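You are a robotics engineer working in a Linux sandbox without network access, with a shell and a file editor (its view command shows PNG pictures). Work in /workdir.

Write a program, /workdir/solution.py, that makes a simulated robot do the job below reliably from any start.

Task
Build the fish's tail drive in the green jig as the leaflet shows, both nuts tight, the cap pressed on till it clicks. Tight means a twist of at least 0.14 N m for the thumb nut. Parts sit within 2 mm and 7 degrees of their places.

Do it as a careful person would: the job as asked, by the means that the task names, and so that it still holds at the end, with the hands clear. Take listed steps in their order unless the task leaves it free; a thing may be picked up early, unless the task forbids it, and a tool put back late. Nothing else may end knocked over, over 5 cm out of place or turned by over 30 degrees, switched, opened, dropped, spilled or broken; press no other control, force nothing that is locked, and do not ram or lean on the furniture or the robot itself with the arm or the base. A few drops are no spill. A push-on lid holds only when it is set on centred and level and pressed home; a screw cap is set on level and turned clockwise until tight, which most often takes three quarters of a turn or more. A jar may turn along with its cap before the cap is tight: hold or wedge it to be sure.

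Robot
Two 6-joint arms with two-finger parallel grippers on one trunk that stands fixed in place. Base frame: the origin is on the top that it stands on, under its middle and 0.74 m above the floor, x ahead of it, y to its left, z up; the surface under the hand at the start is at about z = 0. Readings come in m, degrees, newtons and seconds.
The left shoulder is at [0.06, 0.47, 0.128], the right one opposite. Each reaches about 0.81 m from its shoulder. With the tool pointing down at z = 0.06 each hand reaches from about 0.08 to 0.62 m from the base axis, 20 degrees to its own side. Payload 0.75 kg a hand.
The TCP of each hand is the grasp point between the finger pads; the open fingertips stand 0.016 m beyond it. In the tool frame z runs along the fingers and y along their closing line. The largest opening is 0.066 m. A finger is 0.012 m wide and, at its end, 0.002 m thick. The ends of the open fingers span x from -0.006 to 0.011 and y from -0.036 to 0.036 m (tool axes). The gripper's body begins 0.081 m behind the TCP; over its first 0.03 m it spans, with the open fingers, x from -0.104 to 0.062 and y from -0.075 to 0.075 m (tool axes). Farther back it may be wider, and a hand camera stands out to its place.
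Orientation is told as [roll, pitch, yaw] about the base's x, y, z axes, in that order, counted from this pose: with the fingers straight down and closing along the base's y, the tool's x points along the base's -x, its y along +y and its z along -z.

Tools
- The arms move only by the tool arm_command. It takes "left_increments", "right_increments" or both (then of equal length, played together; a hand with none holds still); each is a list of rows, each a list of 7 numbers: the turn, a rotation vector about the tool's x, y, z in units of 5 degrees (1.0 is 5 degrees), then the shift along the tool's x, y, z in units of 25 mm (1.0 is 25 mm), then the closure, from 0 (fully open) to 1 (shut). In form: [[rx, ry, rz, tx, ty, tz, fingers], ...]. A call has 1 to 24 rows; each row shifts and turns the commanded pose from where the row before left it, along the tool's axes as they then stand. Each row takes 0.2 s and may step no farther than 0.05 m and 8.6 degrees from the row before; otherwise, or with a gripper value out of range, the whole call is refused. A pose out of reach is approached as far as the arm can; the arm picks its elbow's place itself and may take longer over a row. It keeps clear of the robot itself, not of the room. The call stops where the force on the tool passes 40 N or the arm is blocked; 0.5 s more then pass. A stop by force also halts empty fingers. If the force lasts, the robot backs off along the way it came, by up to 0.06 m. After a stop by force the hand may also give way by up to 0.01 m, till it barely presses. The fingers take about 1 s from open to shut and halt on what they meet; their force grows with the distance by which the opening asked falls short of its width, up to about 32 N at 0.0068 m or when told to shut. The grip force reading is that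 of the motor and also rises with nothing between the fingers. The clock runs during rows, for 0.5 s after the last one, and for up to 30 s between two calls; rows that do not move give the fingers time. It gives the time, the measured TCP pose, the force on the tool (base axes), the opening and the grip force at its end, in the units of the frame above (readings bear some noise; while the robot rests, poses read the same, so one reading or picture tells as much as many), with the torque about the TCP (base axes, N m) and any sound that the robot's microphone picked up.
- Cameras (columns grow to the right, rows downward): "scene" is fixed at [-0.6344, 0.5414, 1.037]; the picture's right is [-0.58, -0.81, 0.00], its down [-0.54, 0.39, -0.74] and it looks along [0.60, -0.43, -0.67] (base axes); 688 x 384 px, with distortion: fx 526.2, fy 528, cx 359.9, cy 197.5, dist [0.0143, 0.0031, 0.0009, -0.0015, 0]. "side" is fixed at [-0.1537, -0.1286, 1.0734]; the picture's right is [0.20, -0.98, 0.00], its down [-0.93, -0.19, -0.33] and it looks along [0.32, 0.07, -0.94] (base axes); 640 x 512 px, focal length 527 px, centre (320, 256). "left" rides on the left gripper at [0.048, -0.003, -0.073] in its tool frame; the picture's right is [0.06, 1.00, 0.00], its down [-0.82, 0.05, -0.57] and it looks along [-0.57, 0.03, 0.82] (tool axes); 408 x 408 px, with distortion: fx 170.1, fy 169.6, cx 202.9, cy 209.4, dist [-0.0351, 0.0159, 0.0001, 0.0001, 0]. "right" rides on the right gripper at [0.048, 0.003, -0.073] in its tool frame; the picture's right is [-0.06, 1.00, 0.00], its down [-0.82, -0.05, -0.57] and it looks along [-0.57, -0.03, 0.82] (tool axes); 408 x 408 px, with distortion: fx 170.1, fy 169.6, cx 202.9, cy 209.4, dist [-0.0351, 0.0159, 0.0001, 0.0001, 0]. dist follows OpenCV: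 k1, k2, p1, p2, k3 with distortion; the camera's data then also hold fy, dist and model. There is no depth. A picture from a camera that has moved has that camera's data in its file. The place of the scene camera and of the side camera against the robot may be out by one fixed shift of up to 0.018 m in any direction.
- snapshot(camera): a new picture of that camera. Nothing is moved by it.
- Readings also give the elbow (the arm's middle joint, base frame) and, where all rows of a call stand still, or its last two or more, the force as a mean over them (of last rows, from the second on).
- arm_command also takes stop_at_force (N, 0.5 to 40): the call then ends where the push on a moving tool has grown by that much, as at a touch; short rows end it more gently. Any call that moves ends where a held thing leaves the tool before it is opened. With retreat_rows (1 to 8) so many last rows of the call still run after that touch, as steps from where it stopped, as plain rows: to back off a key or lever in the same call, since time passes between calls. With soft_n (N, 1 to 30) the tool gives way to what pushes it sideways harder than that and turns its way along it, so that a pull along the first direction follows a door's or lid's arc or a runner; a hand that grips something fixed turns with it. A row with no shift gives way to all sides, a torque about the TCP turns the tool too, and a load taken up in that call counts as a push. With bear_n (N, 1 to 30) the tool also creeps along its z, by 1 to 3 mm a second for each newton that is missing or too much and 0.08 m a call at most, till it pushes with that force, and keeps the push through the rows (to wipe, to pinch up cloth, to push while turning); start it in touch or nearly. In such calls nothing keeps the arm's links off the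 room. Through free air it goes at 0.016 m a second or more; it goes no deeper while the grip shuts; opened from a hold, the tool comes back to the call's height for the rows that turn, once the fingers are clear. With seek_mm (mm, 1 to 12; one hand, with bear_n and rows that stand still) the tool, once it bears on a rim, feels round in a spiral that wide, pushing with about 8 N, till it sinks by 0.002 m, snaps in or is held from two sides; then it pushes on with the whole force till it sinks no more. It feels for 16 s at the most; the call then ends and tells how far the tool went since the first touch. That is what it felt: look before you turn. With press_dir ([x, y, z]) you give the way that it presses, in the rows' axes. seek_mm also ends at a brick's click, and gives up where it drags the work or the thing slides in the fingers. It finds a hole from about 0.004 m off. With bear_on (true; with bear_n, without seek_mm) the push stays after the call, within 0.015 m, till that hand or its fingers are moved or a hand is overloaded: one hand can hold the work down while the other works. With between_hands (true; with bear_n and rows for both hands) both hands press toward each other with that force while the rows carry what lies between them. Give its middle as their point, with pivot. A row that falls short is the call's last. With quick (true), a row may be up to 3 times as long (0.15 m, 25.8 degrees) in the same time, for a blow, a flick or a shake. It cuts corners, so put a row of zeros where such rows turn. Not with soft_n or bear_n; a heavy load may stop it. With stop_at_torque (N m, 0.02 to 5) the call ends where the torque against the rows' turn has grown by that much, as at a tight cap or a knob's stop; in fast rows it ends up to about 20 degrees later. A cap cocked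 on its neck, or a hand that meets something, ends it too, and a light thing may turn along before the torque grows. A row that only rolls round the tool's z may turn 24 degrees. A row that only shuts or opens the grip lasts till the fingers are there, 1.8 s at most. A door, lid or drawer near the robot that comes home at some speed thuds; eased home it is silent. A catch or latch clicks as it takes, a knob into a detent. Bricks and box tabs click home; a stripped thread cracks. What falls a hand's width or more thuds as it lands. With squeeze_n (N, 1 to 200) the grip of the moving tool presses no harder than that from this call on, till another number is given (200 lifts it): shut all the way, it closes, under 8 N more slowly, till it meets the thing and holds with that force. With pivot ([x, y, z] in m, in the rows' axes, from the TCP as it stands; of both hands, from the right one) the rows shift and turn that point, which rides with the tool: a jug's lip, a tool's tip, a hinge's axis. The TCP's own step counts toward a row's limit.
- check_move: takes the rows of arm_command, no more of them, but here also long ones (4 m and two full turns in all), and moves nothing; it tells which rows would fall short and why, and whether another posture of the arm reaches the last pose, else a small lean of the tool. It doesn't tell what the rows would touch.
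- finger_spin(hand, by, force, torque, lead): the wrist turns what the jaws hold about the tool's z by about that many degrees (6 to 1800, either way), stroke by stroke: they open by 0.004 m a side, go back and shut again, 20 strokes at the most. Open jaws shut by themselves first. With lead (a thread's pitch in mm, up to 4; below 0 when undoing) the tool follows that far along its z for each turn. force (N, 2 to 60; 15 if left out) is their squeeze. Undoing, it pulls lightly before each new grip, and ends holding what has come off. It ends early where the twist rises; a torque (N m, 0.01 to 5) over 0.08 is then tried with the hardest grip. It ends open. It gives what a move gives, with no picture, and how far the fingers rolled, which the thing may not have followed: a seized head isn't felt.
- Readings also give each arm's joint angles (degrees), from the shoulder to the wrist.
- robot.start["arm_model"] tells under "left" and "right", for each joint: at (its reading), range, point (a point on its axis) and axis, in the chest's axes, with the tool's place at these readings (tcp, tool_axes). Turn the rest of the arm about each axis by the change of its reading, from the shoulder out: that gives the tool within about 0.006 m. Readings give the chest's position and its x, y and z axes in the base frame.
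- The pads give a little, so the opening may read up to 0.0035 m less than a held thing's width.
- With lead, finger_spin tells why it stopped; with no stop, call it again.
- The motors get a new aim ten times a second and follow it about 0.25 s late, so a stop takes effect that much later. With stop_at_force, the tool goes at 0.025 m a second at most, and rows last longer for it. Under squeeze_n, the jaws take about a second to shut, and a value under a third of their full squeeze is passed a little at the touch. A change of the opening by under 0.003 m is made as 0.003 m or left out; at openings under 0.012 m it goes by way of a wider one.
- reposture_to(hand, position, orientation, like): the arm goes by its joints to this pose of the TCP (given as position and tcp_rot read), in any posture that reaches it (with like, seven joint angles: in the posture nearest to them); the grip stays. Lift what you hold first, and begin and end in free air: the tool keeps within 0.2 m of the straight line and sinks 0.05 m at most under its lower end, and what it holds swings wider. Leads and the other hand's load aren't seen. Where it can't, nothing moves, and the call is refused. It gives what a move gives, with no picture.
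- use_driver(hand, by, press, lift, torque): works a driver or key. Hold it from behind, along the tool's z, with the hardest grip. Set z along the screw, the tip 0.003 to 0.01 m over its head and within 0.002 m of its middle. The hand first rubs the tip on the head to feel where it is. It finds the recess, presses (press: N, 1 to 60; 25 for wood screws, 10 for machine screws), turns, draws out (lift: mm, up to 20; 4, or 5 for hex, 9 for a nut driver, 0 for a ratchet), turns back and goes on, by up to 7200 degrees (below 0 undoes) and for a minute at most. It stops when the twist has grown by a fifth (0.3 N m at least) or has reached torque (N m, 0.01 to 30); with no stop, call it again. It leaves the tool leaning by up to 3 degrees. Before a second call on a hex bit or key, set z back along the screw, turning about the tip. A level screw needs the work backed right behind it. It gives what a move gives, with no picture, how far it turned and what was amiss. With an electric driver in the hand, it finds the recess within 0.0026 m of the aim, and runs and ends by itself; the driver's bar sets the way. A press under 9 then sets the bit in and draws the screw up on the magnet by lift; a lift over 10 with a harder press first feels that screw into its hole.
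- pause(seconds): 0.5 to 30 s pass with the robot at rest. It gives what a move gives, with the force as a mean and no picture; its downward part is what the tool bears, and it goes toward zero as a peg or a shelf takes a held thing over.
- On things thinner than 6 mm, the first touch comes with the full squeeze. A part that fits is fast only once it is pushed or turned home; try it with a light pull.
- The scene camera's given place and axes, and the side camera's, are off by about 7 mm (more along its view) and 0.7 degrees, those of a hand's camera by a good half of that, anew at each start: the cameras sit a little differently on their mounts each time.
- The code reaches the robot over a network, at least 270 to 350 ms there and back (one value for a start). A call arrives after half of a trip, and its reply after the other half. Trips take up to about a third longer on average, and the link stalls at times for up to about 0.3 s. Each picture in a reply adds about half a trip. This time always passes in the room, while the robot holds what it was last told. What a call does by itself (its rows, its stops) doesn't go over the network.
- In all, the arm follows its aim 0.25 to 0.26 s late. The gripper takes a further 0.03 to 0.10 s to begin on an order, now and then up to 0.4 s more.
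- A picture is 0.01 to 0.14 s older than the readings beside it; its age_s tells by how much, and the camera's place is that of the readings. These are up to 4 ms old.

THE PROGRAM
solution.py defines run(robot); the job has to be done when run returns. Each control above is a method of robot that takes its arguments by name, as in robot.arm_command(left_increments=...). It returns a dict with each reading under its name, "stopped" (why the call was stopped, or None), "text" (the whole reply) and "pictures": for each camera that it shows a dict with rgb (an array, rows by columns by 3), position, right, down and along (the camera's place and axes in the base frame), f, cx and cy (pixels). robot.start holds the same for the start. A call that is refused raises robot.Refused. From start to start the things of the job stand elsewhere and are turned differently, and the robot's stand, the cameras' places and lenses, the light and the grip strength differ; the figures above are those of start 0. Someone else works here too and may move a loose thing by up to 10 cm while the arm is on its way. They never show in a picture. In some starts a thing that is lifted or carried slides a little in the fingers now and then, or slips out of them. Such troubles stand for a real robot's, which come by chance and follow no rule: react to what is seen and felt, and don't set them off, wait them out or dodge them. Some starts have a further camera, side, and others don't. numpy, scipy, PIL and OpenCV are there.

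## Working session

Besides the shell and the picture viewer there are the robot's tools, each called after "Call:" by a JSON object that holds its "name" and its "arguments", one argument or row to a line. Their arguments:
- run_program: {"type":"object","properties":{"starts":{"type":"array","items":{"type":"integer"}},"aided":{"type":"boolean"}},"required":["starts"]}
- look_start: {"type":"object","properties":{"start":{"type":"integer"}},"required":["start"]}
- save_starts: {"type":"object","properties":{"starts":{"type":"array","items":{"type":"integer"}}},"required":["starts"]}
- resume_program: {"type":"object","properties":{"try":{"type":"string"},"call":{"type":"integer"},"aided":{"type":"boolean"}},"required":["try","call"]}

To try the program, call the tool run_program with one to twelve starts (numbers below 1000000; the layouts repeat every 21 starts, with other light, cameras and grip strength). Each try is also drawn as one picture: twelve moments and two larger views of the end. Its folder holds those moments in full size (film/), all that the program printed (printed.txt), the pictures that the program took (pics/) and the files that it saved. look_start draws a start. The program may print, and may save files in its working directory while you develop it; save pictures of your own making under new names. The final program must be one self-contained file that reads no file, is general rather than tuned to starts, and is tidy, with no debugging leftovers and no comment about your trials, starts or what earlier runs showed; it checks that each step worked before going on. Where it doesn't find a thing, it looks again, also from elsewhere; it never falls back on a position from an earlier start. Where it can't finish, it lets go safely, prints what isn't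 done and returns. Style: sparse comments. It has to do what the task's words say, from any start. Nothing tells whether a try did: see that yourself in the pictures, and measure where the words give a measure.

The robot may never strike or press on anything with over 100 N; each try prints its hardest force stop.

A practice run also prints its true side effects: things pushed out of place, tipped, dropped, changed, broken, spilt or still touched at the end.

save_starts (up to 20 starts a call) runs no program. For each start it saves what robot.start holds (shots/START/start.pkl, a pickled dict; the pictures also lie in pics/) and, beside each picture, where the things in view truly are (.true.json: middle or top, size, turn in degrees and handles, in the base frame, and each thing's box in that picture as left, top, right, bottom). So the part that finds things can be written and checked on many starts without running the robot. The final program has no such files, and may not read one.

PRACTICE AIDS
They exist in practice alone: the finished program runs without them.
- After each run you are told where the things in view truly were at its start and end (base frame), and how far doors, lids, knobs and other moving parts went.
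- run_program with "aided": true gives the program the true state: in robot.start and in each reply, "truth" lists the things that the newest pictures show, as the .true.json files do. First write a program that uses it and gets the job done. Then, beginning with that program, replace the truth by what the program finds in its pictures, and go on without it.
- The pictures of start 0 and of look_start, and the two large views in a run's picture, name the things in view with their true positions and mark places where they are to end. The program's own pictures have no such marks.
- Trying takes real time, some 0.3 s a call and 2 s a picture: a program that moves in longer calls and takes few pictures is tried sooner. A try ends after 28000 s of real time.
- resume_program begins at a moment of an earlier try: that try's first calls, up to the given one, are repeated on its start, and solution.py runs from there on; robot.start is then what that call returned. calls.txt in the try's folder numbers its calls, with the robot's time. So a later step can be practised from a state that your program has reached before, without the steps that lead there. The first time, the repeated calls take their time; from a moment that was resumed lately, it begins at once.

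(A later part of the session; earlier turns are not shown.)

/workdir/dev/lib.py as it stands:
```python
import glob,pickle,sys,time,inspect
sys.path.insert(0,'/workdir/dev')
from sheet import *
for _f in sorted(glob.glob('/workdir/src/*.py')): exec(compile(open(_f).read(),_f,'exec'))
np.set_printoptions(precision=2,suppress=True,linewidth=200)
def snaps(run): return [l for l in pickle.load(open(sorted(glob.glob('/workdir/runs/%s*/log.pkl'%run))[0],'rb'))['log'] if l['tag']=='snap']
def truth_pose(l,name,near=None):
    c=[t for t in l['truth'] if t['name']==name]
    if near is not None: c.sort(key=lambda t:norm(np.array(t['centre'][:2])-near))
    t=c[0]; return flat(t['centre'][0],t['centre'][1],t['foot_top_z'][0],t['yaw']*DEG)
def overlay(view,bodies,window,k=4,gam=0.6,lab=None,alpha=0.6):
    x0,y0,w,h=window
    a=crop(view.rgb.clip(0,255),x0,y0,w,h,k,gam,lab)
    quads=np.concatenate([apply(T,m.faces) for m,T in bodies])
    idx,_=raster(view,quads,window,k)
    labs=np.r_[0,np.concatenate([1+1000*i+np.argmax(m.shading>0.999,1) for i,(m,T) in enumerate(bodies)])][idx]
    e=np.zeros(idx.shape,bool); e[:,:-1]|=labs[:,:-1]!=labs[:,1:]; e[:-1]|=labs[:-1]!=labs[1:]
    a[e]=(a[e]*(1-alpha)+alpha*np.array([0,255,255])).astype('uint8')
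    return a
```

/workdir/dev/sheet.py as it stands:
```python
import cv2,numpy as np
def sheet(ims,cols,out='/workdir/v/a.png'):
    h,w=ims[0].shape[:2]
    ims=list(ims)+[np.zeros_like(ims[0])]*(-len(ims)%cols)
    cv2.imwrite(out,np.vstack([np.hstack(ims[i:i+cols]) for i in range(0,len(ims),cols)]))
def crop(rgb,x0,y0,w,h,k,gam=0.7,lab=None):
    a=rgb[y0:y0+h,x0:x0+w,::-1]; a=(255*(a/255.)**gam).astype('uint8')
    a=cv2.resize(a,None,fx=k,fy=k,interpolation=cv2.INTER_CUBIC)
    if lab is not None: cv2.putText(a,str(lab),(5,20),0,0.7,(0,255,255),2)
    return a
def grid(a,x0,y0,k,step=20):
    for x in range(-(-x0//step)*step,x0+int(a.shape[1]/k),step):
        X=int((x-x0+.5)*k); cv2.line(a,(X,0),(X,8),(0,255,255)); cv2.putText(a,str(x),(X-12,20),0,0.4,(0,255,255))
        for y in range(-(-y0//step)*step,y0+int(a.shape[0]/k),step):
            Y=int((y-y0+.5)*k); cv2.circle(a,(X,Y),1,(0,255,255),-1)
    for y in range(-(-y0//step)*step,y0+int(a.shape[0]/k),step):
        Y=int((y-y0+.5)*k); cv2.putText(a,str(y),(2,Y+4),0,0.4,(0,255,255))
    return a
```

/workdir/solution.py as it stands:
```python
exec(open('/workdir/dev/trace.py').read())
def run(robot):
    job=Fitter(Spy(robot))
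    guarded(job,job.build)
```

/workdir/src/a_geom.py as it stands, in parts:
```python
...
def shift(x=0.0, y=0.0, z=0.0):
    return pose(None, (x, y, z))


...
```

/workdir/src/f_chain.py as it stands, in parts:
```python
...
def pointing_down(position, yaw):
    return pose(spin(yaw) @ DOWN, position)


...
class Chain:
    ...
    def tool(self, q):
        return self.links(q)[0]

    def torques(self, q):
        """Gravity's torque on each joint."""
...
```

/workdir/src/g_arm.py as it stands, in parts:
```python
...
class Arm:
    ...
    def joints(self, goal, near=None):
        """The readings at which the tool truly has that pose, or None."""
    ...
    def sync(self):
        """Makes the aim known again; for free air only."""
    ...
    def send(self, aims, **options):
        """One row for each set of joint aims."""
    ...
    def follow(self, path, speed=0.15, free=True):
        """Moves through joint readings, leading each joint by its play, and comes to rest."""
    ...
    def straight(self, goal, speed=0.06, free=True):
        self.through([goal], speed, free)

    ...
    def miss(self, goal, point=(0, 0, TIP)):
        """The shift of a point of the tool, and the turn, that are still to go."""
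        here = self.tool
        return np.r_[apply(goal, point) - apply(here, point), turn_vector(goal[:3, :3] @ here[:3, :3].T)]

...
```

View /workdir/runs/052_start151/film.png

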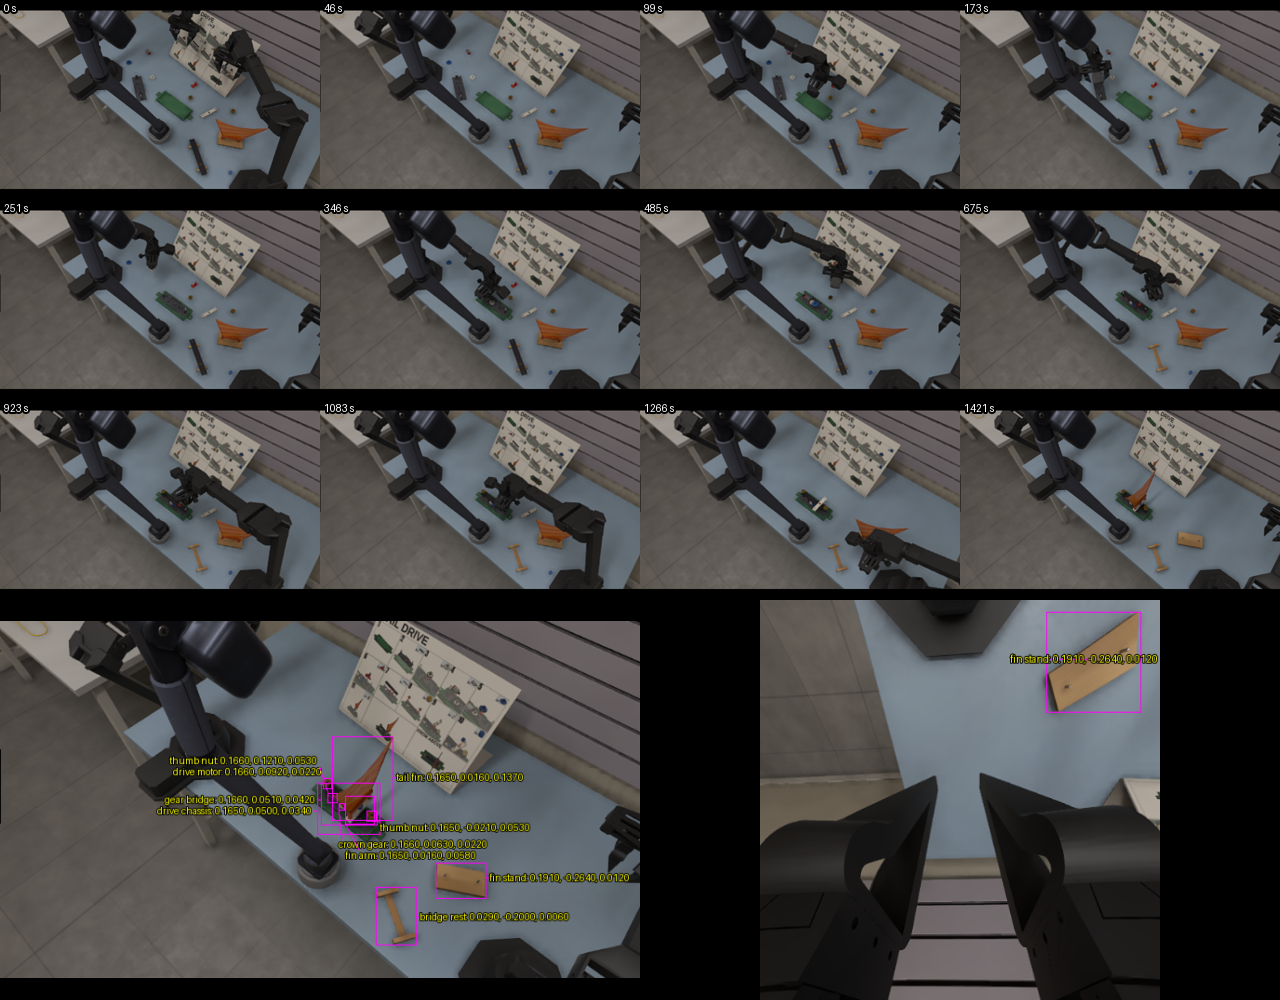

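```bash
cd /workdir; export OMP_NUM_THREADS=1 OPENBLAS_NUM_THREADS=1; cat dev/plot.py; cat > dev/an7.py <<'E'
exec(open('/workdir/dev/lib.py').read())
d=pickle.load(open('runs/052_start151/log.pkl','rb'))
ch={h:Chain(d['start']['arm_model'][h],d['start']['chest position']) for h in('left','right')}
for m in d['moves']:
    if 116<m['call']<156 and len(m['aims'])>3:
        a=m['aims']; c=ch[m['hand']]
        load=c.torques(m['q'])[1]; mid=np.array([0,-0.12-0.125*load,-0.45,0,0,0])*DEG
        goal=a[-1]-mid
        print(m['call'],len(a),'move',(goal-m['q0'])[:5]/DEG,'lead',(a[-2]-a[-1])[:5]/DEG,'err',(m['q']-goal)[:5]/DEG,(c.tool(m['q'])[:3,3]-c.tool(goal)[:3,3])*1e3)
E
python dev/an7.py
```

```text
import cv2,numpy as np
def plot(series,w=900,h=260,title=''):
    im=np.full((h,w,3),255,np.uint8)
    series=[np.array(s,float) for s in series]
    series=[s if s.ndim==2 else np.c_[np.arange(len(s)),s] for s in series]
    a=np.vstack(series); lo=np.nanmin(a,0); hi=np.nanmax(a,0)+1e-9
    cols=[(255,0,0),(0,0,255),(0,150,0),(200,0,200),(0,150,200),(0,0,0)]
    for k in range(5):
        y=int(h-15-(h-30)*k/4); cv2.line(im,(50,y),(w,y),(220,220,220)); cv2.putText(im,'%.2f'%(lo[1]+(hi[1]-lo[1])*k/4),(0,y+4),0,0.4,(0,0,0))
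    for s,c in zip(series,cols*3):
        P=np.c_[55+(s[:,0]-lo[0])/(hi[0]-lo[0])*(w-65),h-15-(s[:,1]-lo[1])/(hi[1]-lo[1])*(h-30)].astype(np.int32)
        for p in P: cv2.circle(im,tuple(map(int,p)),2,c,-1)
    cv2.putText(im,title+' x:%.3f..%.3f'%(lo[0],hi[0]),(60,12),0,0.45,(0,0,0))
    return im
117 27 move [ 61.67  15.64 -22.49  -0.48   7.69] lead [ 0.14  0.62 -0.42 -0.18  0.22] err [ 0.14 -0.23  0.36 -0.13  0.06] [-1.02  1.83 -0.14]
118 10 move [-0.14  4.45  4.13  0.12 -8.78] lead [-0.05  0.63  0.42  0.06 -0.22] err [ 0.12 -0.14  0.1   0.1   0.03] [-1.21  0.2   0.5 ]
120 7 move [-0.71 -0.01  0.91  1.21 -1.58] lead [-0.14 -0.05  0.42  0.18 -0.22] err [ 0.31 -0.03 -0.07  0.01 -0.1 ] [-1.81 -1.41  0.54]
121 4 move [-0.31 -0.41 -0.26 -0.02  0.87] lead [-0.14 -0.63 -0.42 -0.03  0.22] err [ 0.05 -0.12  0.22  0.06 -0.4 ] [-0.44 -0.34 -0.17]
122 7 move [-0.05  0.56  0.11 -0.05 -0.38] lead [-0.07  0.63  0.42 -0.09 -0.22] err [ 0.02 -0.29  0.45 -0.03 -0.26] [-0.42  1.39  0.01]
123 4 move [-0.02 -0.14 -0.78  0.02  1.03] lead [-0.02 -0.63 -0.42  0.04  0.22] err [ 0.04  0.03  0.08 -0.14  0.05] [-0.04  0.76 -0.56]
124 7 move [-0.04  0.41  0.24  0.15 -0.82] lead [-0.05  0.63  0.42  0.18 -0.22] err [ 0.01 -0.   -0.01  0.11 -0.16] [-0.22 -0.71  0.04]
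125 4 move [-0.01 -0.44 -0.32 -0.12  0.93] lead [-0.02 -0.63 -0.42 -0.18  0.22] err [-0.04  0.04  0.04 -0.02 -0.2 ] [ 0.46 -0.24 -0.45]
126 10 move [ 0.04  1.01  0.7   0.05 -1.6 ] lead [ 0.06  0.63  0.42  0.09 -0.22] err [-0.03 -0.43 -0.16  0.06 -0.02] [ 0.52 -1.67  3.61]
128 19 move [ 0.19  1.22 -1.22 -0.43  1.51] lead [ 0.07  0.64 -0.42  0.03  0.22] err [ 0.   -0.37 -0.12 -0.17  0.07] [ 0.76 -0.9   3.08]
130 8 move [ 0.   -0.51 -0.37 -0.01  0.89] lead [ 0.   -0.63 -0.42 -0.01  0.22] err [-0.04  0.11 -0.05 -0.03  0.03] [ 0.38  0.04 -0.48]
132 7 move [-0.06  0.14  0.33  0.44 -0.24] lead [-0.08  0.63  0.42  0.18 -0.22] err [ 0.08 -0.11  0.38 -0.29 -0.01] [-0.29  2.13 -0.85]
133 4 move [-0.08 -0.32 -0.7   0.29  0.77] lead [-0.12 -0.63 -0.42  0.18  0.22] err [ 0.02  0.23 -0.23 -0.13 -0.14] [ 0.69 -1.41 -0.61]
134 7 move [-0.02  0.2   0.55  0.14 -0.63] lead [-0.03  0.63  0.42  0.18 -0.22] err [-0.01 -0.24  0.21  0.04  0.08] [-0.39  1.13  0.74]
135 4 move [ 0.01 -0.19 -0.53 -0.04  0.69] lead [ 0.01 -0.63 -0.42 -0.08  0.22] err [ 0.09 -0.04 -0.03 -0.05  0.07] [-0.41 -0.1   0.37]
136 7 move [-0.09  0.47  0.36  0.06 -0.83] lead [-0.12  0.63  0.42  0.11 -0.22] err [ 0.07 -0.04 -0.2   0.02  0.06] [-0.19 -1.19  1.16]
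137 4 move [-0.07 -0.39 -0.13 -0.02  0.71] lead [-0.1  -0.63 -0.42 -0.04  0.22] err [ 0.03  0.09  0.03 -0.06 -0.11] [-0.01 -0.1  -0.72]
138 10 move [-0.03  0.94  0.71  0.08 -1.67] lead [-0.05  0.64  0.42  0.15 -0.22] err [ 0.02 -0.35 -0.31 -0.02  0.25] [ 0.34 -1.54  3.75]
140 19 move [ 0.2   1.24 -1.24 -0.44  1.53] lead [ 0.03  0.64 -0.42  0.14  0.22] err [ 0.14 -0.21 -0.4  -0.22  0.35] [ 0.17 -1.6   3.2 ]
142 8 move [ 0.   -0.46 -0.34 -0.    0.8 ] lead [ 0.   -0.64 -0.42 -0.01  0.22] err [-0.07 -0.01  0.27 -0.04 -0.18] [ 0.28  1.15 -1.15]
144 7 move [-0.24 -0.69  1.48  0.36 -1.11] lead [-0.14 -0.63  0.42  0.18 -0.22] err [ 0.07  0.33 -0.41 -0.18  0.02] [ 0.61 -1.9  -0.47]
145 4 move [-0.07 -0.77  0.08  0.18  0.74] lead [-0.1  -0.63  0.35  0.18  0.22] err [ 0.01 -0.29  0.43 -0.1  -0.06] [-0.31  1.99  0.08]
146 7 move [-0.01  0.73 -0.1   0.1  -0.7 ] lead [-0.01  0.63 -0.41  0.18 -0.22] err [-0.05 -0.01 -0.17  0.02 -0.35] [ 0.91 -2.1   0.71]
147 4 move [ 0.05 -0.43 -0.16 -0.03  1.12] lead [ 0.07 -0.63 -0.42 -0.05  0.22] err [-0.04 -0.16  0.2  -0.08 -0.28] [0.49 0.18 0.19]
148 7 move [ 0.04  0.6   0.13  0.09 -0.49] lead [ 0.05  0.63  0.42  0.16 -0.22] err [ 0.07 -0.11  0.31 -0.03  0.  ] [-0.89  1.61 -0.61]
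149 4 move [-0.07 -0.32 -0.64  0.03  0.76] lead [-0.1  -0.63 -0.42  0.05  0.22] err [-0.01  0.15 -0.2   0.08 -0.04] [ 0.19 -1.12 -0.18]
150 10 move [ 0.01  0.88  0.94 -0.06 -1.74] lead [ 0.02  0.64  0.42 -0.11 -0.22] err [-0.04 -0.2   0.23 -0.06 -0.14] [0.24 0.75 0.37]
152 8 move [-0.26  0.76  0.33  0.56 -0.96] lead [-0.14  0.64  0.42  0.18 -0.22] err [ 0.13 -0.31 -0.1  -0.13  0.11] [-0.25 -0.9   2.58]
155 10 move [ 0.   -3.3  -2.66 -0.07  5.97] lead [ 0.   -0.63 -0.42 -0.04  0.22] err [-0.17 -0.26  0.42  0.07 -0.17] [ 0.43  1.77 -0.15]
```

```bash
cd /workdir; grep -n "def \|dither\|decay" dev/g_arm_old.py dev/exp1.py | head -60; for d in runs/00* runs/01* runs/02*; do echo $d $(wc -l < $d/calls.txt) $(grep -c "" $d/solution.py) $(grep -i -m1 -o "dither.\{0,40\}\|decay.\{0,40\}\|shake.\{0,30\}" $d/solution.py); done 2>/dev/null | head -50
```

```text
dev/g_arm_old.py:18:    def __init__(self, rig, hand):
dev/g_arm_old.py:28:    def take(self, reply):
dev/g_arm_old.py:37:    def true(self, q, errors=None):
dev/g_arm_old.py:42:    def tool(self):
dev/g_arm_old.py:45:    def joints(self, goal, near=None):
dev/g_arm_old.py:54:    def lag(self, q, direction):
dev/g_arm_old.py:61:    def lose_aim(self):
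dev/g_arm_old.py:65:    def sync(self):
dev/g_arm_old.py:75:    def rows(self, aims):
dev/g_arm_old.py:84:    def send(self, aims, **options):
dev/g_arm_old.py:95:    def paced(self, aims, speed):
dev/g_arm_old.py:108:    def follow(self, path, speed=0.15):
dev/g_arm_old.py:117:    def line(self, goal):
dev/g_arm_old.py:129:    def straight(self, goal, speed=0.06):
dev/g_arm_old.py:135:    def miss(self, goal):
dev/g_arm_old.py:139:    def nudge(self, goal, slack):
dev/g_arm_old.py:167:    def settle(self, goal, across=0.3 * MM, height=0.6 * MM, tilt=0.5 * DEG, yaw=0.5 * DEG, rounds=6):
dev/g_arm_old.py:175:    def set_gap(self, gap, **options):
dev/g_arm_old.py:183:    def __init__(self, robot):
dev/g_arm_old.py:187:    def call(self, control, **arguments):
dev/g_arm_old.py:196:    def other(self, arm):
dev/exp1.py:7:def mesh_of(n): return MESH[n.split()[0]]
dev/exp1.py:8:def seat(n): s=PARTS[n][0]; return flat(s[0]*MM,s[1]*MM,s[2]*MM,s[3]*DEG)
dev/exp1.py:9:def hold(n,yaw):
dev/exp1.py:11:def level(T): return flat(*T[:3,3],yaw_of(T))
dev/exp1.py:12:def P(*a): print(*a,flush=True)
dev/exp1.py:13:def phase(view,bodies,k,period,**kw):
dev/exp1.py:20:def sight_loose(job,a,n,wide=True):
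dev/exp1.py:27:def pick(job,a,n,yaw,squeeze=200):
dev/exp1.py:41:def sight_held(job,a):
dev/exp1.py:46:def built(job): return [(mesh_of(k),inv(job.things['chassis'])@job.things[k]) for k in job.done]
dev/exp1.py:47:def sight_work(job,a):
dev/exp1.py:53:def target(job,s,n):
dev/exp1.py:55:def part_miss(a,T): return untwist(inv(T)@a.tool@a.load[1])*U
dev/exp1.py:56:def hover(job,a,yaw=None):
dev/exp1.py:64:def release(job,a,T):
dev/exp1.py:74:def lower(job,a,T,over=1.5,off=(0,0)):
dev/exp1.py:82:def wmiss(a,T): return np.r_[((a.tool@a.load[1])[:3,3]-T[:3,3])*1e3]
dev/exp1.py:83:def raw(a,rows,**kw):
dev/exp1.py:85:def feel(a,rows=3,**kw):
dev/exp1.py:91:def quiet(f,*a,**k):
dev/exp1.py:96:def insert(job,a,T,seek=True,bear=3):
dev/exp1.py:108:def rel(job,n,world): return world*DEG-yaw_of(job.things[n])
dev/exp1.py:109:def radial(a,T): return np.arctan2(*(T[:3,3]-a.chain.base)[1::-1])/DEG
dev/exp1.py:111:def insert(job,a,T,pecks=3,bear=3,seek=3):
dev/exp1.py:127:def place(job,a,yaw=None,**kw):
dev/exp1.py:134:def tr(job,*ns):
dev/exp1.py:137:def brief(r,hand): return {k:v for k,v in r.items() if k not in('text','pictures','truth') and not k.startswith(('chest','left_' if hand=='right' else 'right_')) and 'elbow' not in k}
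dev/exp1.py:138:def roll(a,angle,step,**kw):
dev/exp1.py:146:def hold(n,yaw):
runs/003_start2 36 36
runs/004_start4 91 30
runs/005_start4 162 24
runs/006_start4 139 19
runs/007_start4 107 30
runs/008_start1 46 36
runs/008_start15 39 36
runs/009_start4 38 19
runs/010_start25 200 45
runs/010_start4 200 45
runs/011_start25 212 47
runs/011_start4 212 47
runs/011_start46 212 47
runs/012_start4 207 23
runs/013_start4 216 19
runs/014_start4 55 28
runs/015_start46 221 28
runs/016_start46 55 12
runs/017_start46 72 12
runs/018_start46 96 12
runs/019_start46 148 12
runs/020_start46 106 14
runs/021_start46 105 12
runs/022_start46 130 14
runs/023_start46 130 14
runs/024_start46 207 17
runs/025_start46 124 19
runs/026_start46 188 12
runs/027_start46 163 22
runs/028_start46 150 21
runs/029_start46 193 11
```

```bash
cd /workdir; for r in 010_start4 011_start4 012_start4 013_start4 015_start46; do echo "#### $r"; cut -c1-190 runs/$r/solution.py | tail -22; done | head -120
```

```text
#### 010_start4
    for h in K: x.repost(h,park[h][0],(0,0,0))
    for h,s in (('left',1),('right',-1)):
        q=K[h].solve(pointing_down(*park[h])); home=q.copy(); n=0; low=False
        poses=[]
        while len(poses)<30:
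            near=len(poses)>=12
            p=np.array([rng.uniform(.14,.24),rng.uniform(-.04,.1),rng.uniform(.11,.16)]) if near else np.array([rng.uniform(.12,.33),s*rng.uniform(.05,.33),rng.uniform(.22,.27)])
            T=pointing_down(p,rng.uniform(-np.pi,np.pi)); aim=np.array([.175,.04,0])
            if near: T=T@pose(turn(np.r_[rng.normal(size=2)*.12*(len(poses)%2),0]))
            else:
                d=T[:3,:3].T@(aim-p); d/=norm(d); ax=np.cross([-.2,0,.98],d); T=T@pose(turn(ax*.8))
            qq=K[h].solve(T,8*DEG)
            if qq is None: continue
            c=apply(inv(T@pose(turn([0,-35*DEG,0]),(.048,0,-.073))),aim)
            if not(-.05<c[0]/c[2]<.8 and abs(c[1]/c[2])<.6): continue
            poses.append(qq)
        poses=sorted(poses[:12],key=lambda q:q[5])+[K[h].solve(pointing_down((.2,.04,.2),0))]+sorted(poses[12:],key=lambda q:-q[5])+[K[h].solve(pointing_down((.2,.04,.24),0)),home]
        for qq in poses:
            if not jmove(h,q,qq):
                x.repost(h,(.22,.1*s,.24),(0,0,0)); q=K[h].solve(pointing_down((.22,.1*s,.24),0)); continue
            q=qq; x.s=robot.pause(seconds=0.5); x.snap(h)
    x.save()
#### 011_start4
        q=K[h].solve(pointing_down(*park[h])); home=q.copy(); n=0; low=False
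        poses=[]
        while len(poses)<30:
            near=len(poses)>=12
            p=np.array([rng.uniform(.14,.24),rng.uniform(-.04,.1),rng.uniform(.11,.16)]) if near else np.array([rng.uniform(.12,.33),s*rng.uniform(.05,.33),rng.uniform(.22,.27)])
            T=pointing_down(p,rng.uniform(-np.pi,np.pi)); aim=np.array([.175,.04,0])
            if near: T=T@pose(turn(np.r_[rng.normal(size=2)*.12*(len(poses)%2),0]))
            else:
                d=T[:3,:3].T@(aim-p); d/=norm(d); ax=np.cross([-.2,0,.98],d); T=T@pose(turn(ax*.8))
            qq=K[h].solve(T,8*DEG)
            if qq is None: continue
            c=apply(inv(T@pose(turn([0,-35*DEG,0]),(.048,0,-.073))),aim)
            if not(-.05<c[0]/c[2]<.8 and abs(c[1]/c[2])<.6): continue
            poses.append(qq)
        poses=sorted(poses[:12],key=lambda q:q[5])+[K[h].solve(pointing_down((.2,.04,.17),0))]+sorted(poses[12:],key=lambda q:-q[5])+[K[h].solve(pointing_down((.2,.04,.18),0)),K[h].solve(poi
        for qq in poses:
            if qq is None: continue

            if not jmove(h,q,qq):
                x.repost(h,(.22,.1*s,.24),(0,0,0)); q=K[h].solve(pointing_down((.22,.1*s,.24),0)); continue
            q=qq; x.s=robot.pause(seconds=0.5); x.snap(h)
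    x.save()
#### 012_start4
exec(open('/workdir/dev/lib.py').read())
U=np.r_[[1e3]*3,[1/DEG]*3]
def run(robot):
    rig=Rig(robot); rng=np.random.default_rng(0); log=[]
    for a in rig.arms: a.sync()
    for a,s in zip(rig.arms,(1,-1)):
        a.follow([a.joints(pointing_down((.25,.47*s,.26),0))])
    a=rig.arms[0]
    a.follow([a.joints(pointing_down((.19,.05,.22),0))])
    for k in range(8):
        g=pointing_down((rng.uniform(.15,.22),rng.uniform(-.03,.1),.13),rng.uniform(-2,1))
        a.follow([a.joints(shift(z=.03)@g)]); a.straight(g)
        print('arrive',a.miss(g)*U)
        for m in range(4):
            sl=np.array([.3*MM,.3*MM,.6*MM,.5*DEG,.5*DEG,.5*DEG])
            for i in range(6):
                if norm(a.miss(g)/sl)<1.2: break
                q0=a.q; a.nudge(g,sl); print('   ',i,a.miss(g)*U,'dq',(a.q-q0)/DEG)
            if m==0:
                rig.call('pause',seconds=3); print('    wait',a.miss(g)*U)
            g=shift(z=-.002)@g; print('  down')
        print(a.play/DEG)
#### 013_start4
import sys; sys.path.insert(0,'/workdir/dev')
exec(open('/workdir/dev/lib.py').read())
def run(robot):
    rig=Rig(robot); rng=np.random.default_rng(0); log=[]
    for a in rig.arms: a.sync()
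    for a,s in zip(rig.arms,(1,-1)):
        a.follow([a.joints(pointing_down((.25,.47*s,.26),0))])
    a=rig.arms[0]
    a.follow([a.joints(pointing_down((.19,.05,.22),0))])
    a.follow([a.joints(pointing_down((.19,.05,.12),0))])
    base=a.aim_q.copy()
    def rec(tag): log.append(dict(tag=tag,aim=a.aim_q.copy(),q=a.q.copy(),r={k:v for k,v in rig.reply.items() if k not in('text','pictures','truth')}))
    d=np.zeros(6); amp=np.array([.2,.5,.35,.35,.35,.35])*DEG
    for k in range(90):
        d=.6*d+rng.normal(size=6)*amp; a.send([base+d]*3); rec('all')
    for j in (4,0,3,1):
        for k in list(range(10))+list(range(10,-10,-1)):
            a.send([base+np.eye(6)[j]*k*.06*DEG*(2 if j==1 else 1)]*3); rec('j%d'%j)
    pickle.dump(dict(log=log,start=robot.start),open('log.pkl','wb'))
#### 015_start46
        if s: draw(s)
        return s
    job.calibrate_by=cal
    try:
        job.survey()
        job.things.update(true_things(robot.start['truth']))
        for a in job.arms[::-1]:
            job.circle_jig(job.use(a))
        for a in job.arms: print(a.hand,a.errors[:12]/DEG,a.errors[12:]*U,a.blur,a.mount[:3,3]*1e3)
        save_state(job,'cal')
        for a,names in zip(job.arms,(['chassis','crown','motor','middle','sector'],['nut','arm','nut 2','cap','bridge'])):
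            job.use(a)
            for n in names:
                NOTE[0]=n; T=job.things[n]; p=T[:3,3]; toward=np.arctan2(*(p-a.chain.base)[1::-1]); top=MESH[n.split()[0]].high[2]+p[2]
                big=n in('chassis','bridge','arm')
                for ang,z,back in ((-120,.025,0),(-60,.04,.04),(0,.025,0),(60,.06,-.03),(120,.03,.02)):
                    yaw=toward+ang*DEG; g=pointing_down(np.r_[p[:2],top]+spin(yaw)@[-back,0,z+.03*big],yaw)
                    q=a.joints(g); sp=job.space(a)
                    if q is None or min(sp.clearance(q),sp.clearance(a.joints(sp.above(g))))<.008: print('skip',n,ang); continue
                    try: sp.go(g); look(a)
                    except Trouble as e: print(n,ang,e)
    finally: dump(job)
```

```bash
cd /workdir; cp solution.py dev/driver.py; cat > solution.py <<'E'
exec(open('/workdir/dev/lib.py').read())
U=np.r_[[1e3]*3,[1/DEG]*3]
def run(robot):
    rig=Rig(robot); rng=np.random.default_rng(0); log=[]
    for a in rig.arms: a.sync()
    for a,s in zip(rig.arms,(1,-1)):
        a.follow([a.joints(pointing_down((a.tool[0,3],a.tool[1,3],.26),0))])
        a.follow([a.joints(pointing_down((.25,.47*s,.26),0))])
    a=rig.arms[0]
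    a.follow([a.joints(pointing_down((.19,.08,.24),0))])
    for name,amps,hold in (('A',None,0),('B',np.linspace(1.7,.4,12),2),('C',np.linspace(2.5,.6,23),1),('D',np.linspace(1.7,.5,7),3)):
        for k in range(5):
            g=pointing_down((rng.uniform(.15,.19),rng.uniform(.02,.1),.1),rng.uniform(-2,0))
            a.straight(shift(z=.01)@g); a.straight(g,0.03)
            errs=[a.miss(g)*U]; q=a.joints(g,a.q); bias=np.zeros(6)
            for m in range(3):
                if amps is None:
                    a.straight(shift(z=.0045)@g); a.straight(g,0.03)
                else:
                    a.send([q+bias+a.lag(q,(-1)**i*amp) for i,amp in enumerate(amps) for _ in range(hold)][:23]+[q+bias+a.lag(q,0)])
                    log.append((name,k,m,(a.q-q-bias)/DEG)); bias+=.8*(q-a.q)
                errs.append(a.miss(g)*U)
            print(name,*[e[:3] for e in errs])
    for l in log: print(l)
E
```

```text
(no output)
```

Call:
{"name": "run_program", "arguments": {
  "starts": [151,149],
  "aided": true
}}

```text
start 151: the program ran to its end; ended at 449 s after 122 calls; force stops 0; side effects: none; picture: runs/053_start151/film.png
truly, at the start (base frame, m): drive chassis middle [0.125, 0.258, 0.024], turned -125.0 degrees; drive motor middle [0.349, 0.408, 0.008], turned 70.0 degrees; crown gear middle [0.225, 0.255, 0.008], turned 63.0 degrees; middle gear middle [0.216, 0.433, 0.008], turned 66.0 degrees; sector gear middle [0.338, 0.046, 0.017], turned -20.0 degrees; gear bridge middle [0.03, -0.198, 0.015], turned -123.0 degrees; fin arm middle [0.247, -0.109, 0.011], turned 71.0 degrees; tail fin middle [0.19, -0.265, 0.095], turned 29.0 degrees; thumb nut middle [0.254, 0.013, 0.008], turned -12.0 degrees; thumb nut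 middle [0.33, -0.194, 0.008], turned -132.0 degrees; shaft cap middle [0.068, -0.343, 0.007], turned 45.0 degrees; leaflet middle [0.494, 0.081, 0.133], turned -95.0 degrees; fin stand middle [0.19, -0.265, 0.012], turned -61.0 degrees; bridge rest middle [0.029, -0.2, 0.006], turned -123.0 degrees
truly, at the end (base frame, m): drive chassis middle [0.125, 0.258, 0.024], turned -125.0 degrees; drive motor middle [0.349, 0.408, 0.008], turned 70.0 degrees; crown gear middle [0.225, 0.255, 0.008], turned 63.0 degrees; middle gear middle [0.216, 0.433, 0.008], turned 66.0 degrees; sector gear middle [0.338, 0.046, 0.017], turned -20.0 degrees; gear bridge middle [0.03, -0.198, 0.015], turned -123.0 degrees; fin arm middle [0.247, -0.109, 0.011], turned 71.0 degrees; tail fin middle [0.19, -0.265, 0.095], turned 29.0 degrees; thumb nut middle [0.254, 0.013, 0.008], turned -12.0 degrees; thumb nut middle [0.33, -0.194, 0.008], turned -132.0 degrees; shaft cap middle [0.068, -0.343, 0.007], turned 45.0 degrees; bridge rest middle [0.029, -0.2, 0.006], turned -123.0 degrees; fin stand middle [0.19, -0.265, 0.012], turned -61.0 degrees; leaflet middle [0.494, 0.081, 0.133], turned -95.0 degrees
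ray([ 0.15,  0.01, -0.33,  0.02,  0.12,  0.28]))
('B', 2, 0, array([ 0.17, -0.22, -0.01,  0.02,  0.09,  0.19]))
('B', 2, 1, array([-0.01,  0.04,  0.26,  0.1 ,  0.03,  0.1 ]))
('B', 2, 2, array([ 0.11,  0.23, -0.08,  0.08,  0.09,  0.34]))
('B', 3, 0, array([-0.07,  0.21, -0.52, -0.04,  0.09, -0.04]))
('B', 3, 1, array([-0.04,  0.21, -0.42, -0.01, -0.06, -0.  ]))
('B', 3, 2, array([-0.06,  0.2 , -0.12,  0.19, -0.28,  0.03]))
('B', 4, 0, array([-0.  ,  0.14, -0.08,  0.22, -0.3 ,  0.08]))
('B', 4, 1, array([-0.02,  0.18, -0.18, -0.1 , -0.03, -0.01]))
('B', 4, 2, array([ 0.08, -0.05, -0.01,  0.01,  0.07,  0.24]))
('C', 0, 0, array([-0.01, -0.  ,  0.  , -0.04,  0.09,  0.11]))
('C', 0, 1, array([ 0.08, -0.16, -0.06,  0.02,  0.43,  0.07]))
('C', 0, 2, array([ 0.07, -0.13,  0.26,  0.01,  0.05,  0.2 ]))
('C', 1, 0, array([ 0.06, -0.08,  0.04,  0.14, -0.25, -0.04]))
('C', 1, 1, array([ 0.13, -0.2 ,  0.25, -0.03,  0.  ,  0.03]))
('C', 1, 2, array([ 0.07, -0.02,  0.1 , -0.02,  0.12,  0.22]))
('C', 2, 0, array([ 0.01, -0.02,  0.27,  0.06, -0.12, -0.05]))
('C', 2, 1, array([ 0.11,  0.07,  0.24,  0.  , -0.11,  0.13]))
('C', 2, 2, array([-0.11, -0.05,  0.1 ,  0.15,  0.08, -0.19]))
('C', 3, 0, array([-0.05, -0.12, -0.09,  0.12, -0.09, -0.08]))
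('C', 3, 1, array([-0.08,  0.01, -0.02,  0.07,  0.27, -0.09]))
('C', 3, 2, array([ 0.01,  0.01, -0.06,  0.07,  0.31,  0.  ]))
('C', 4, 0, array([-0.13,  0.21, -0.09,  0.02,  0.07, -0.02]))
('C', 4, 1, array([ 0.04,  0.13, -0.02,  0.03,  0.25, -0.06]))
('C', 4, 2, array([ 0.05,  0.1 , -0.13, -0.01, -0.04,  0.11]))
('D', 0, 0, array([-0.01, -0.08,  0.21,  0.11,  0.05,  0.14]))
('D', 0, 1, array([-0.1 , -0.19,  0.19, -0.02, -0.03, -0.07]))
('D', 0, 2, array([-0.05,  0.06, -0.17,  0.29,  0.18, -0.1 ]))
('D', 1, 0, array([-0.06,  0.01,  0.07,  0.17,  0.04, -0.03]))
('D', 1, 1, array([-0.06, -0.08, -0.01,  0.05,  0.12,  0.1 ]))
('D', 1, 2, array([ 0.13, -0.23, -0.03,  0.15,  0.36,  0.13]))
('D', 2, 0, array([ 0.05, -0.18, -0.06,  0.06,  0.15,  0.01]))
('D', 2, 1, array([ 0.04, -0.2 ,  0.1 ,  0.17,  0.23, -0.15]))
('D', 2, 2, array([ 0.06, -0.08, -0.09, -0.  ,  0.28,  0.13]))
('D', 3, 0, array([-0.  ,  0.26, -0.4 ,  0.03,  0.24,  0.28]))
('D', 3, 1, array([ 0.27,  0.5 , -0.58, -0.01,  0.47,  0.39]))
('D', 3, 2, array([0.44, 0.13, 0.11, 0.05, 0.28, 0.35]))
('D', 4, 0, array([ 0.08,  0.07, -0.01,  0.03,  0.08, -0.1 ]))
('D', 4, 1, array([ 0.01,  0.17, -0.55, -0.18,  0.6 ,  0.06]))
('D', 4, 2, array([-0.04,  0.45, -0.14,  0.09,  0.29, -0.07]))

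start 149: the program ran to its end; ended at 447 s after 122 calls; force stops 0; side effects: none; picture: runs/053_start149/film.png
truly, at the start (base frame, m): drive chassis middle [0.292, 0.372, 0.024], turned 19.0 degrees; drive motor middle [0.196, 0.179, 0.008], turned -72.0 degrees; crown gear middle [0.038, 0.09, 0.008], turned -39.0 degrees; middle gear middle [0.113, 0.172, 0.008], turned 141.0 degrees; sector gear middle [0.263, -0.14, 0.017], turned 98.0 degrees; gear bridge middle [0.002, -0.216, 0.015], turned -78.0 degrees; fin arm middle [0.264, 0.017, 0.011], turned -3.0 degrees; tail fin middle [0.148, -0.242, 0.095], turned 18.0 degrees; thumb nut middle [0.094, -0.007, 0.008], turned -92.0 degrees; thumb nut middle [0.268, -0.073, 0.008], turned 16.0 degrees; shaft cap middle [0.066, -0.342, 0.007], turned 153.0 degrees; leaflet middle [0.427, -0.016, 0.133], turned -86.0 degrees; fin stand middle [0.148, -0.242, 0.012], turned -72.0 degrees; bridge rest middle [0.002, -0.218, 0.006], turned -78.0 degrees
truly, at the end (base frame, m): drive chassis middle [0.292, 0.372, 0.024], turned 19.0 degrees; drive motor middle [0.196, 0.179, 0.008], turned -72.0 degrees; crown gear middle [0.038, 0.09, 0.008], turned -39.0 degrees; middle gear middle [0.113, 0.172, 0.008], turned 141.0 degrees; sector gear middle [0.263, -0.14, 0.017], turned 98.0 degrees; gear bridge middle [0.002, -0.216, 0.015], turned -78.0 degrees; fin arm middle [0.264, 0.017, 0.011], turned -3.0 degrees; tail fin middle [0.148, -0.242, 0.095], turned 18.0 degrees; thumb nut middle [0.094, -0.007, 0.008], turned -92.0 degrees; thumb nut middle [0.268, -0.073, 0.008], turned 16.0 degrees; shaft cap middle [0.066, -0.342, 0.007], turned 153.0 degrees; leaflet middle [0.427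, -0.016, 0.133], turned -86.0 degrees; fin stand middle [0.148, -0.242, 0.012], turned -72.0 degrees; bridge rest middle [0.002, -0.218, 0.006], turned -78.0 degrees
0.16, -0.01, -0.03, -0.19,  0.13,  0.08]))
('B', 2, 0, array([ 0.11,  0.28,  0.03, -0.05, -0.02, -0.04]))
('B', 2, 1, array([ 0.1 ,  0.03, -0.1 , -0.25,  0.2 ,  0.07]))
('B', 2, 2, array([ 0.22,  0.13, -0.07, -0.18, -0.06,  0.2 ]))
('B', 3, 0, array([ 0.07,  0.03, -0.01, -0.19,  0.24,  0.25]))
('B', 3, 1, array([ 0.03,  0.04, -0.04, -0.02,  0.13,  0.05]))
('B', 3, 2, array([ 0.01,  0.15, -0.39, -0.27,  0.44,  0.05]))
('B', 4, 0, array([-0.01, -0.15,  0.36, -0.07,  0.06,  0.06]))
('B', 4, 1, array([ 0.07,  0.04,  0.12, -0.14,  0.12,  0.32]))
('B', 4, 2, array([ 0.06,  0.24, -0.14, -0.27,  0.12,  0.27]))
('C', 0, 0, array([ 0.14,  0.14,  0.15, -0.18, -0.15,  0.11]))
('C', 0, 1, array([ 0.21,  0.24, -0.12, -0.14,  0.21,  0.39]))
('C', 0, 2, array([ 0.09,  0.15,  0.21, -0.13,  0.16,  0.14]))
('C', 1, 0, array([ 0.14, -0.01,  0.18, -0.23,  0.01,  0.36]))
('C', 1, 1, array([ 0.02,  0.09, -0.27, -0.15,  0.03,  0.13]))
('C', 1, 2, array([ 0.09,  0.11,  0.12, -0.31,  0.17,  0.4 ]))
('C', 2, 0, array([ 0.28, -0.2 , -0.19, -0.1 ,  0.35,  0.27]))
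('C', 2, 1, array([ 0.15,  0.08, -0.05, -0.17,  0.13,  0.24]))
('C', 2, 2, array([ 0.27, -0.  , -0.09, -0.23,  0.39,  0.43]))
('C', 3, 0, array([ 0.06,  0.45, -0.34, -0.12,  0.39,  0.31]))
('C', 3, 1, array([ 0.13,  0.23, -0.32, -0.09,  0.29,  0.34]))
('C', 3, 2, array([ 0.16,  0.34, -0.32, -0.19,  0.11,  0.31]))
('C', 4, 0, array([ 0.17,  0.03, -0.23, -0.21,  0.22,  0.25]))
('C', 4, 1, array([ 0.11,  0.33, -0.26, -0.35,  0.27,  0.25]))
('C', 4, 2, array([ 0.19,  0.43, -0.14, -0.3 ,  0.08,  0.32]))
('D', 0, 0, array([ 0.08,  0.3 , -0.47, -0.13,  0.36,  0.09]))
('D', 0, 1, array([ 0.12,  0.2 ,  0.25, -0.35,  0.08,  0.29]))
('D', 0, 2, array([-0.03,  0.04, -0.04, -0.3 ,  0.45,  0.19]))
('D', 1, 0, array([ 0.06, -0.03, -0.  , -0.07,  0.11,  0.28]))
('D', 1, 1, array([ 0.14,  0.19, -0.14, -0.06,  0.51,  0.21]))
('D', 1, 2, array([ 0.21,  0.22, -0.23, -0.1 ,  0.19,  0.42]))
('D', 2, 0, array([ 0.2 , -0.15,  0.11, -0.35,  0.19,  0.31]))
('D', 2, 1, array([ 0.06, -0.05,  0.22, -0.25,  0.09,  0.11]))
('D', 2, 2, array([ 0.32,  0.06, -0.01, -0.28,  0.4 ,  0.57]))
('D', 3, 0, array([ 0.25,  0.18, -0.15, -0.3 ,  0.45,  0.32]))
('D', 3, 1, array([ 0.24,  0.4 , -0.37, -0.34,  0.39,  0.42]))
('D', 3, 2, array([ 0.2 ,  0.29,  0.11, -0.32,  0.01,  0.44]))
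('D', 4, 0, array([ 0.19,  0.09, -0.31, -0.2 ,  0.34,  0.37]))
('D', 4, 1, array([ 0.08,  0.14, -0.28, -0.37,  0.34,  0.22]))
('D', 4, 2, array([-0.02,  0.3 , -0.69, -0.24,  0.62,  0.23]))
```

```bash
cd /workdir; head -20 runs/053_start151/printed.txt; head -20 runs/053_start149/printed.txt
```

```text
A [-0.45 -0.15  0.5 ] [-0.3  -0.75 -0.6 ] [-0.45  0.89 -0.  ] [-0.24 -0.08 -0.5 ]
A [ 0.89 -0.54  0.1 ] [0.47 0.29 0.1 ] [ 0.07  1.09 -0.6 ] [-0.92 -0.06 -1.1 ]
A [ 0.79 -0.12  0.4 ] [-0.15  0.18 -0.9 ] [ 0.48 -1.3  -0.  ] [-0.05 -0.22 -0.  ]
A [ 0.54 -0.48 -0.4 ] [ 0.23 -1.   -0.4 ] [-0.4   0.97 -1.1 ] [-0.51  0.5  -0.9 ]
A [ 0.2  -0.35 -0.1 ] [ 0.22 -0.33 -0.2 ] [-0.16  0.3   1.  ] [ 0.11 -1.19 -0.  ]
B [-0.25  0.77 -0.8 ] [0.13 0.29 0.4 ] [ 0.03 -0.25  0.5 ] [-0.36 -0.67 -0.7 ]
B [-0.6  -0.42  0.2 ] [ 1.3   0.04 -1.3 ] [-0.61  0.61  1.2 ] [ 0.27  1.05 -1.5 ]
B [ 0.37  1.45 -1.1 ] [ 1.27  0.19 -1.6 ] [-0.38 -1.66  2.8 ] [0.37 1.35 0.3 ]
B [ 1.24 -0.66  0.4 ] [-1.31  2.05 -1.  ] [0.12 0.52 0.3 ] [ 0.77 -0.51  1.5 ]
B [0.03 0.58 0.4 ] [0.27 1.62 0.6 ] [-1.02 -0.52 -0.1 ] [ 1.25 -0.87 -0.8 ]
C [-0.84  1.71  0.9 ] [-0.17 -0.41 -0.  ] [ 1.06 -0.62 -1.5 ] [ 0.24 -0.49  1.5 ]
C [-0.14  0.5  -0.8 ] [ 0.67  1.01 -0.4 ] [ 0.65 -1.76  0.1 ] [-0.33 -0.23  0.6 ]
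C [ 0.14  0.21 -0.5 ] [ 0.56 -0.97  1.2 ] [0.53 0.03 0.7 ] [-0.84 -0.12 -1.4 ]
C [ 0.31  0.85 -0.4 ] [-0.18  0.91 -1.3 ] [ 0.04 -1.71  1.  ] [ 0.62 -0.1  -0.  ]
C [-0.32  0.11 -1.  ] [-0.91 -0.22  1.2 ] [ 1.39 -0.62 -0.1 ] [-0.27  1.54 -0.8 ]
D [-0.07  0.85  0.9 ] [ 0.65 -1.07  0.4 ] [-1.13 -0.09 -0.9 ] [ 0.99  1.27 -0.  ]
D [ 0.77  0.24 -0.4 ] [ 0.31 -0.51  0.4 ] [-0.36  0.02 -0.9 ] [ 1.69 -0.3  -1.3 ]
D [ 0.03  1.5  -1.  ] [ 0.58  0.04 -1.5 ] [ 0.72 -1.02  0.3 ] [-0.56  0.4  -0.  ]
D [-0.93 -0.43  0.3 ] [-0.14  1.   -0.  ] [1.96 0.54 1.  ] [ 2.47 -2.13  0.8 ]
D [ 0.44  0.12 -2.6 ] [ 0.77 -0.08  0.5 ] [-1.29  0.41 -1.8 ] [ 0.64 -0.94  3.8 ]
A [ 1.14  0.13 -0.8 ] [ 0.13 -0.84  0.8 ] [ 0.55 -0.01  0.6 ] [ 0.37 -0.64  0.7 ]
A [ 0.3   1.51 -1.1 ] [-0.68  0.63 -0.7 ] [ 0.05  0.35 -1.4 ] [ 0.47  1.09 -0.3 ]
A [-0.55  0.38 -0.5 ] [-0.23 -0.44 -1.  ] [ 0.53 -0.04 -0.2 ] [ 0.17 -0.94 -0.1 ]
A [-0.91  1.14 -1.6 ] [-0.32 -0.16 -0.5 ] [ 0.38  0.24 -0.7 ] [-0.3   1.17 -0.9 ]
A [-0.51 -0.48 -0.3 ] [-0.14  0.34 -0.  ] [ 0.29 -0.77 -0.2 ] [ 0.84 -0.04  1.  ]
B [-0.19  0.41 -1.  ] [-0.72 -1.08  1.3 ] [-0.37  0.75 -0.4 ] [ 1.79  0.2  -1.7 ]
B [ 0.38  0.09 -0.2 ] [ 0.41 -0.38  0.7 ] [-0.64  0.39 -1.6 ] [ 0.75 -0.2   0.5 ]
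B [-0.04  0.49 -1.2 ] [ 0.68 -0.13  2.1 ] [-0.69 -0.14 -2.  ] [0.77 0.89 0.5 ]
B [ 0.64 -0.33  0.2 ] [ 0.09 -0.89  0.2 ] [ 0.14  0.42 -0.  ] [-1.14  0.47 -1.  ]
B [-0.79 -0.34 -1.4 ] [ 0.34 -2.13  0.7 ] [0.12 0.62 0.3 ] [-0.91  1.14  0.3 ]
C [-0.79  0.54 -0.8 ] [ 0.5  -0.24  1.8 ] [ 0.76  0.15 -0.2 ] [-0.34 -1.65  0.9 ]
C [ 0.02 -0.34 -0.9 ] [ 0.52 -0.94  0.8 ] [-1.16  1.91 -1.3 ] [ 0.46 -2.21  1.8 ]
C [-0.59  0.09  0.5 ] [ 1.51  0.36 -2.3 ] [-0.67 -0.4   2.1 ] [ 0.63 -0.6  -0.3 ]
C [-0.04  0.21 -0.2 ] [0.01 0.08 1.6 ] [ 0.5   0.58 -1.2 ] [-0.22  0.64  0.6 ]
C [-0.58  1.11 -1.1 ] [ 0.42  0.51 -0.9 ] [-0.75 -0.36  1.9 ] [0.58 0.11 1.8 ]
D [-0.75  2.01  0.8 ] [-0.11  0.91 -0.  ] [ 0.28 -2.55  2.8 ] [-0.99 -0.53 -2.1 ]
D [ 0.04 -0.14  0.3 ] [ 0.25 -0.31 -0.2 ] [ 0.79 -0.82  0.8 ] [ 0.13  1.58 -0.1 ]
D [-0.79 -0.22 -0.7 ] [ 0.4  -1.14 -0.5 ] [-0.41 -0.72  1.1 ] [ 1.58  0.36 -0.1 ]
D [-0.1 -0.   0. ] [ 1.1  -0.83  0.7 ] [-0.28  1.01  0.7 ] [-0.06 -0.88  1.7 ]
D [ 0.02 -0.85 -0.2 ] [ 0.61  0.51 -0.9 ] [-1.19 -0.49  0.4 ] [-0.82  0.74 -0.7 ]
```

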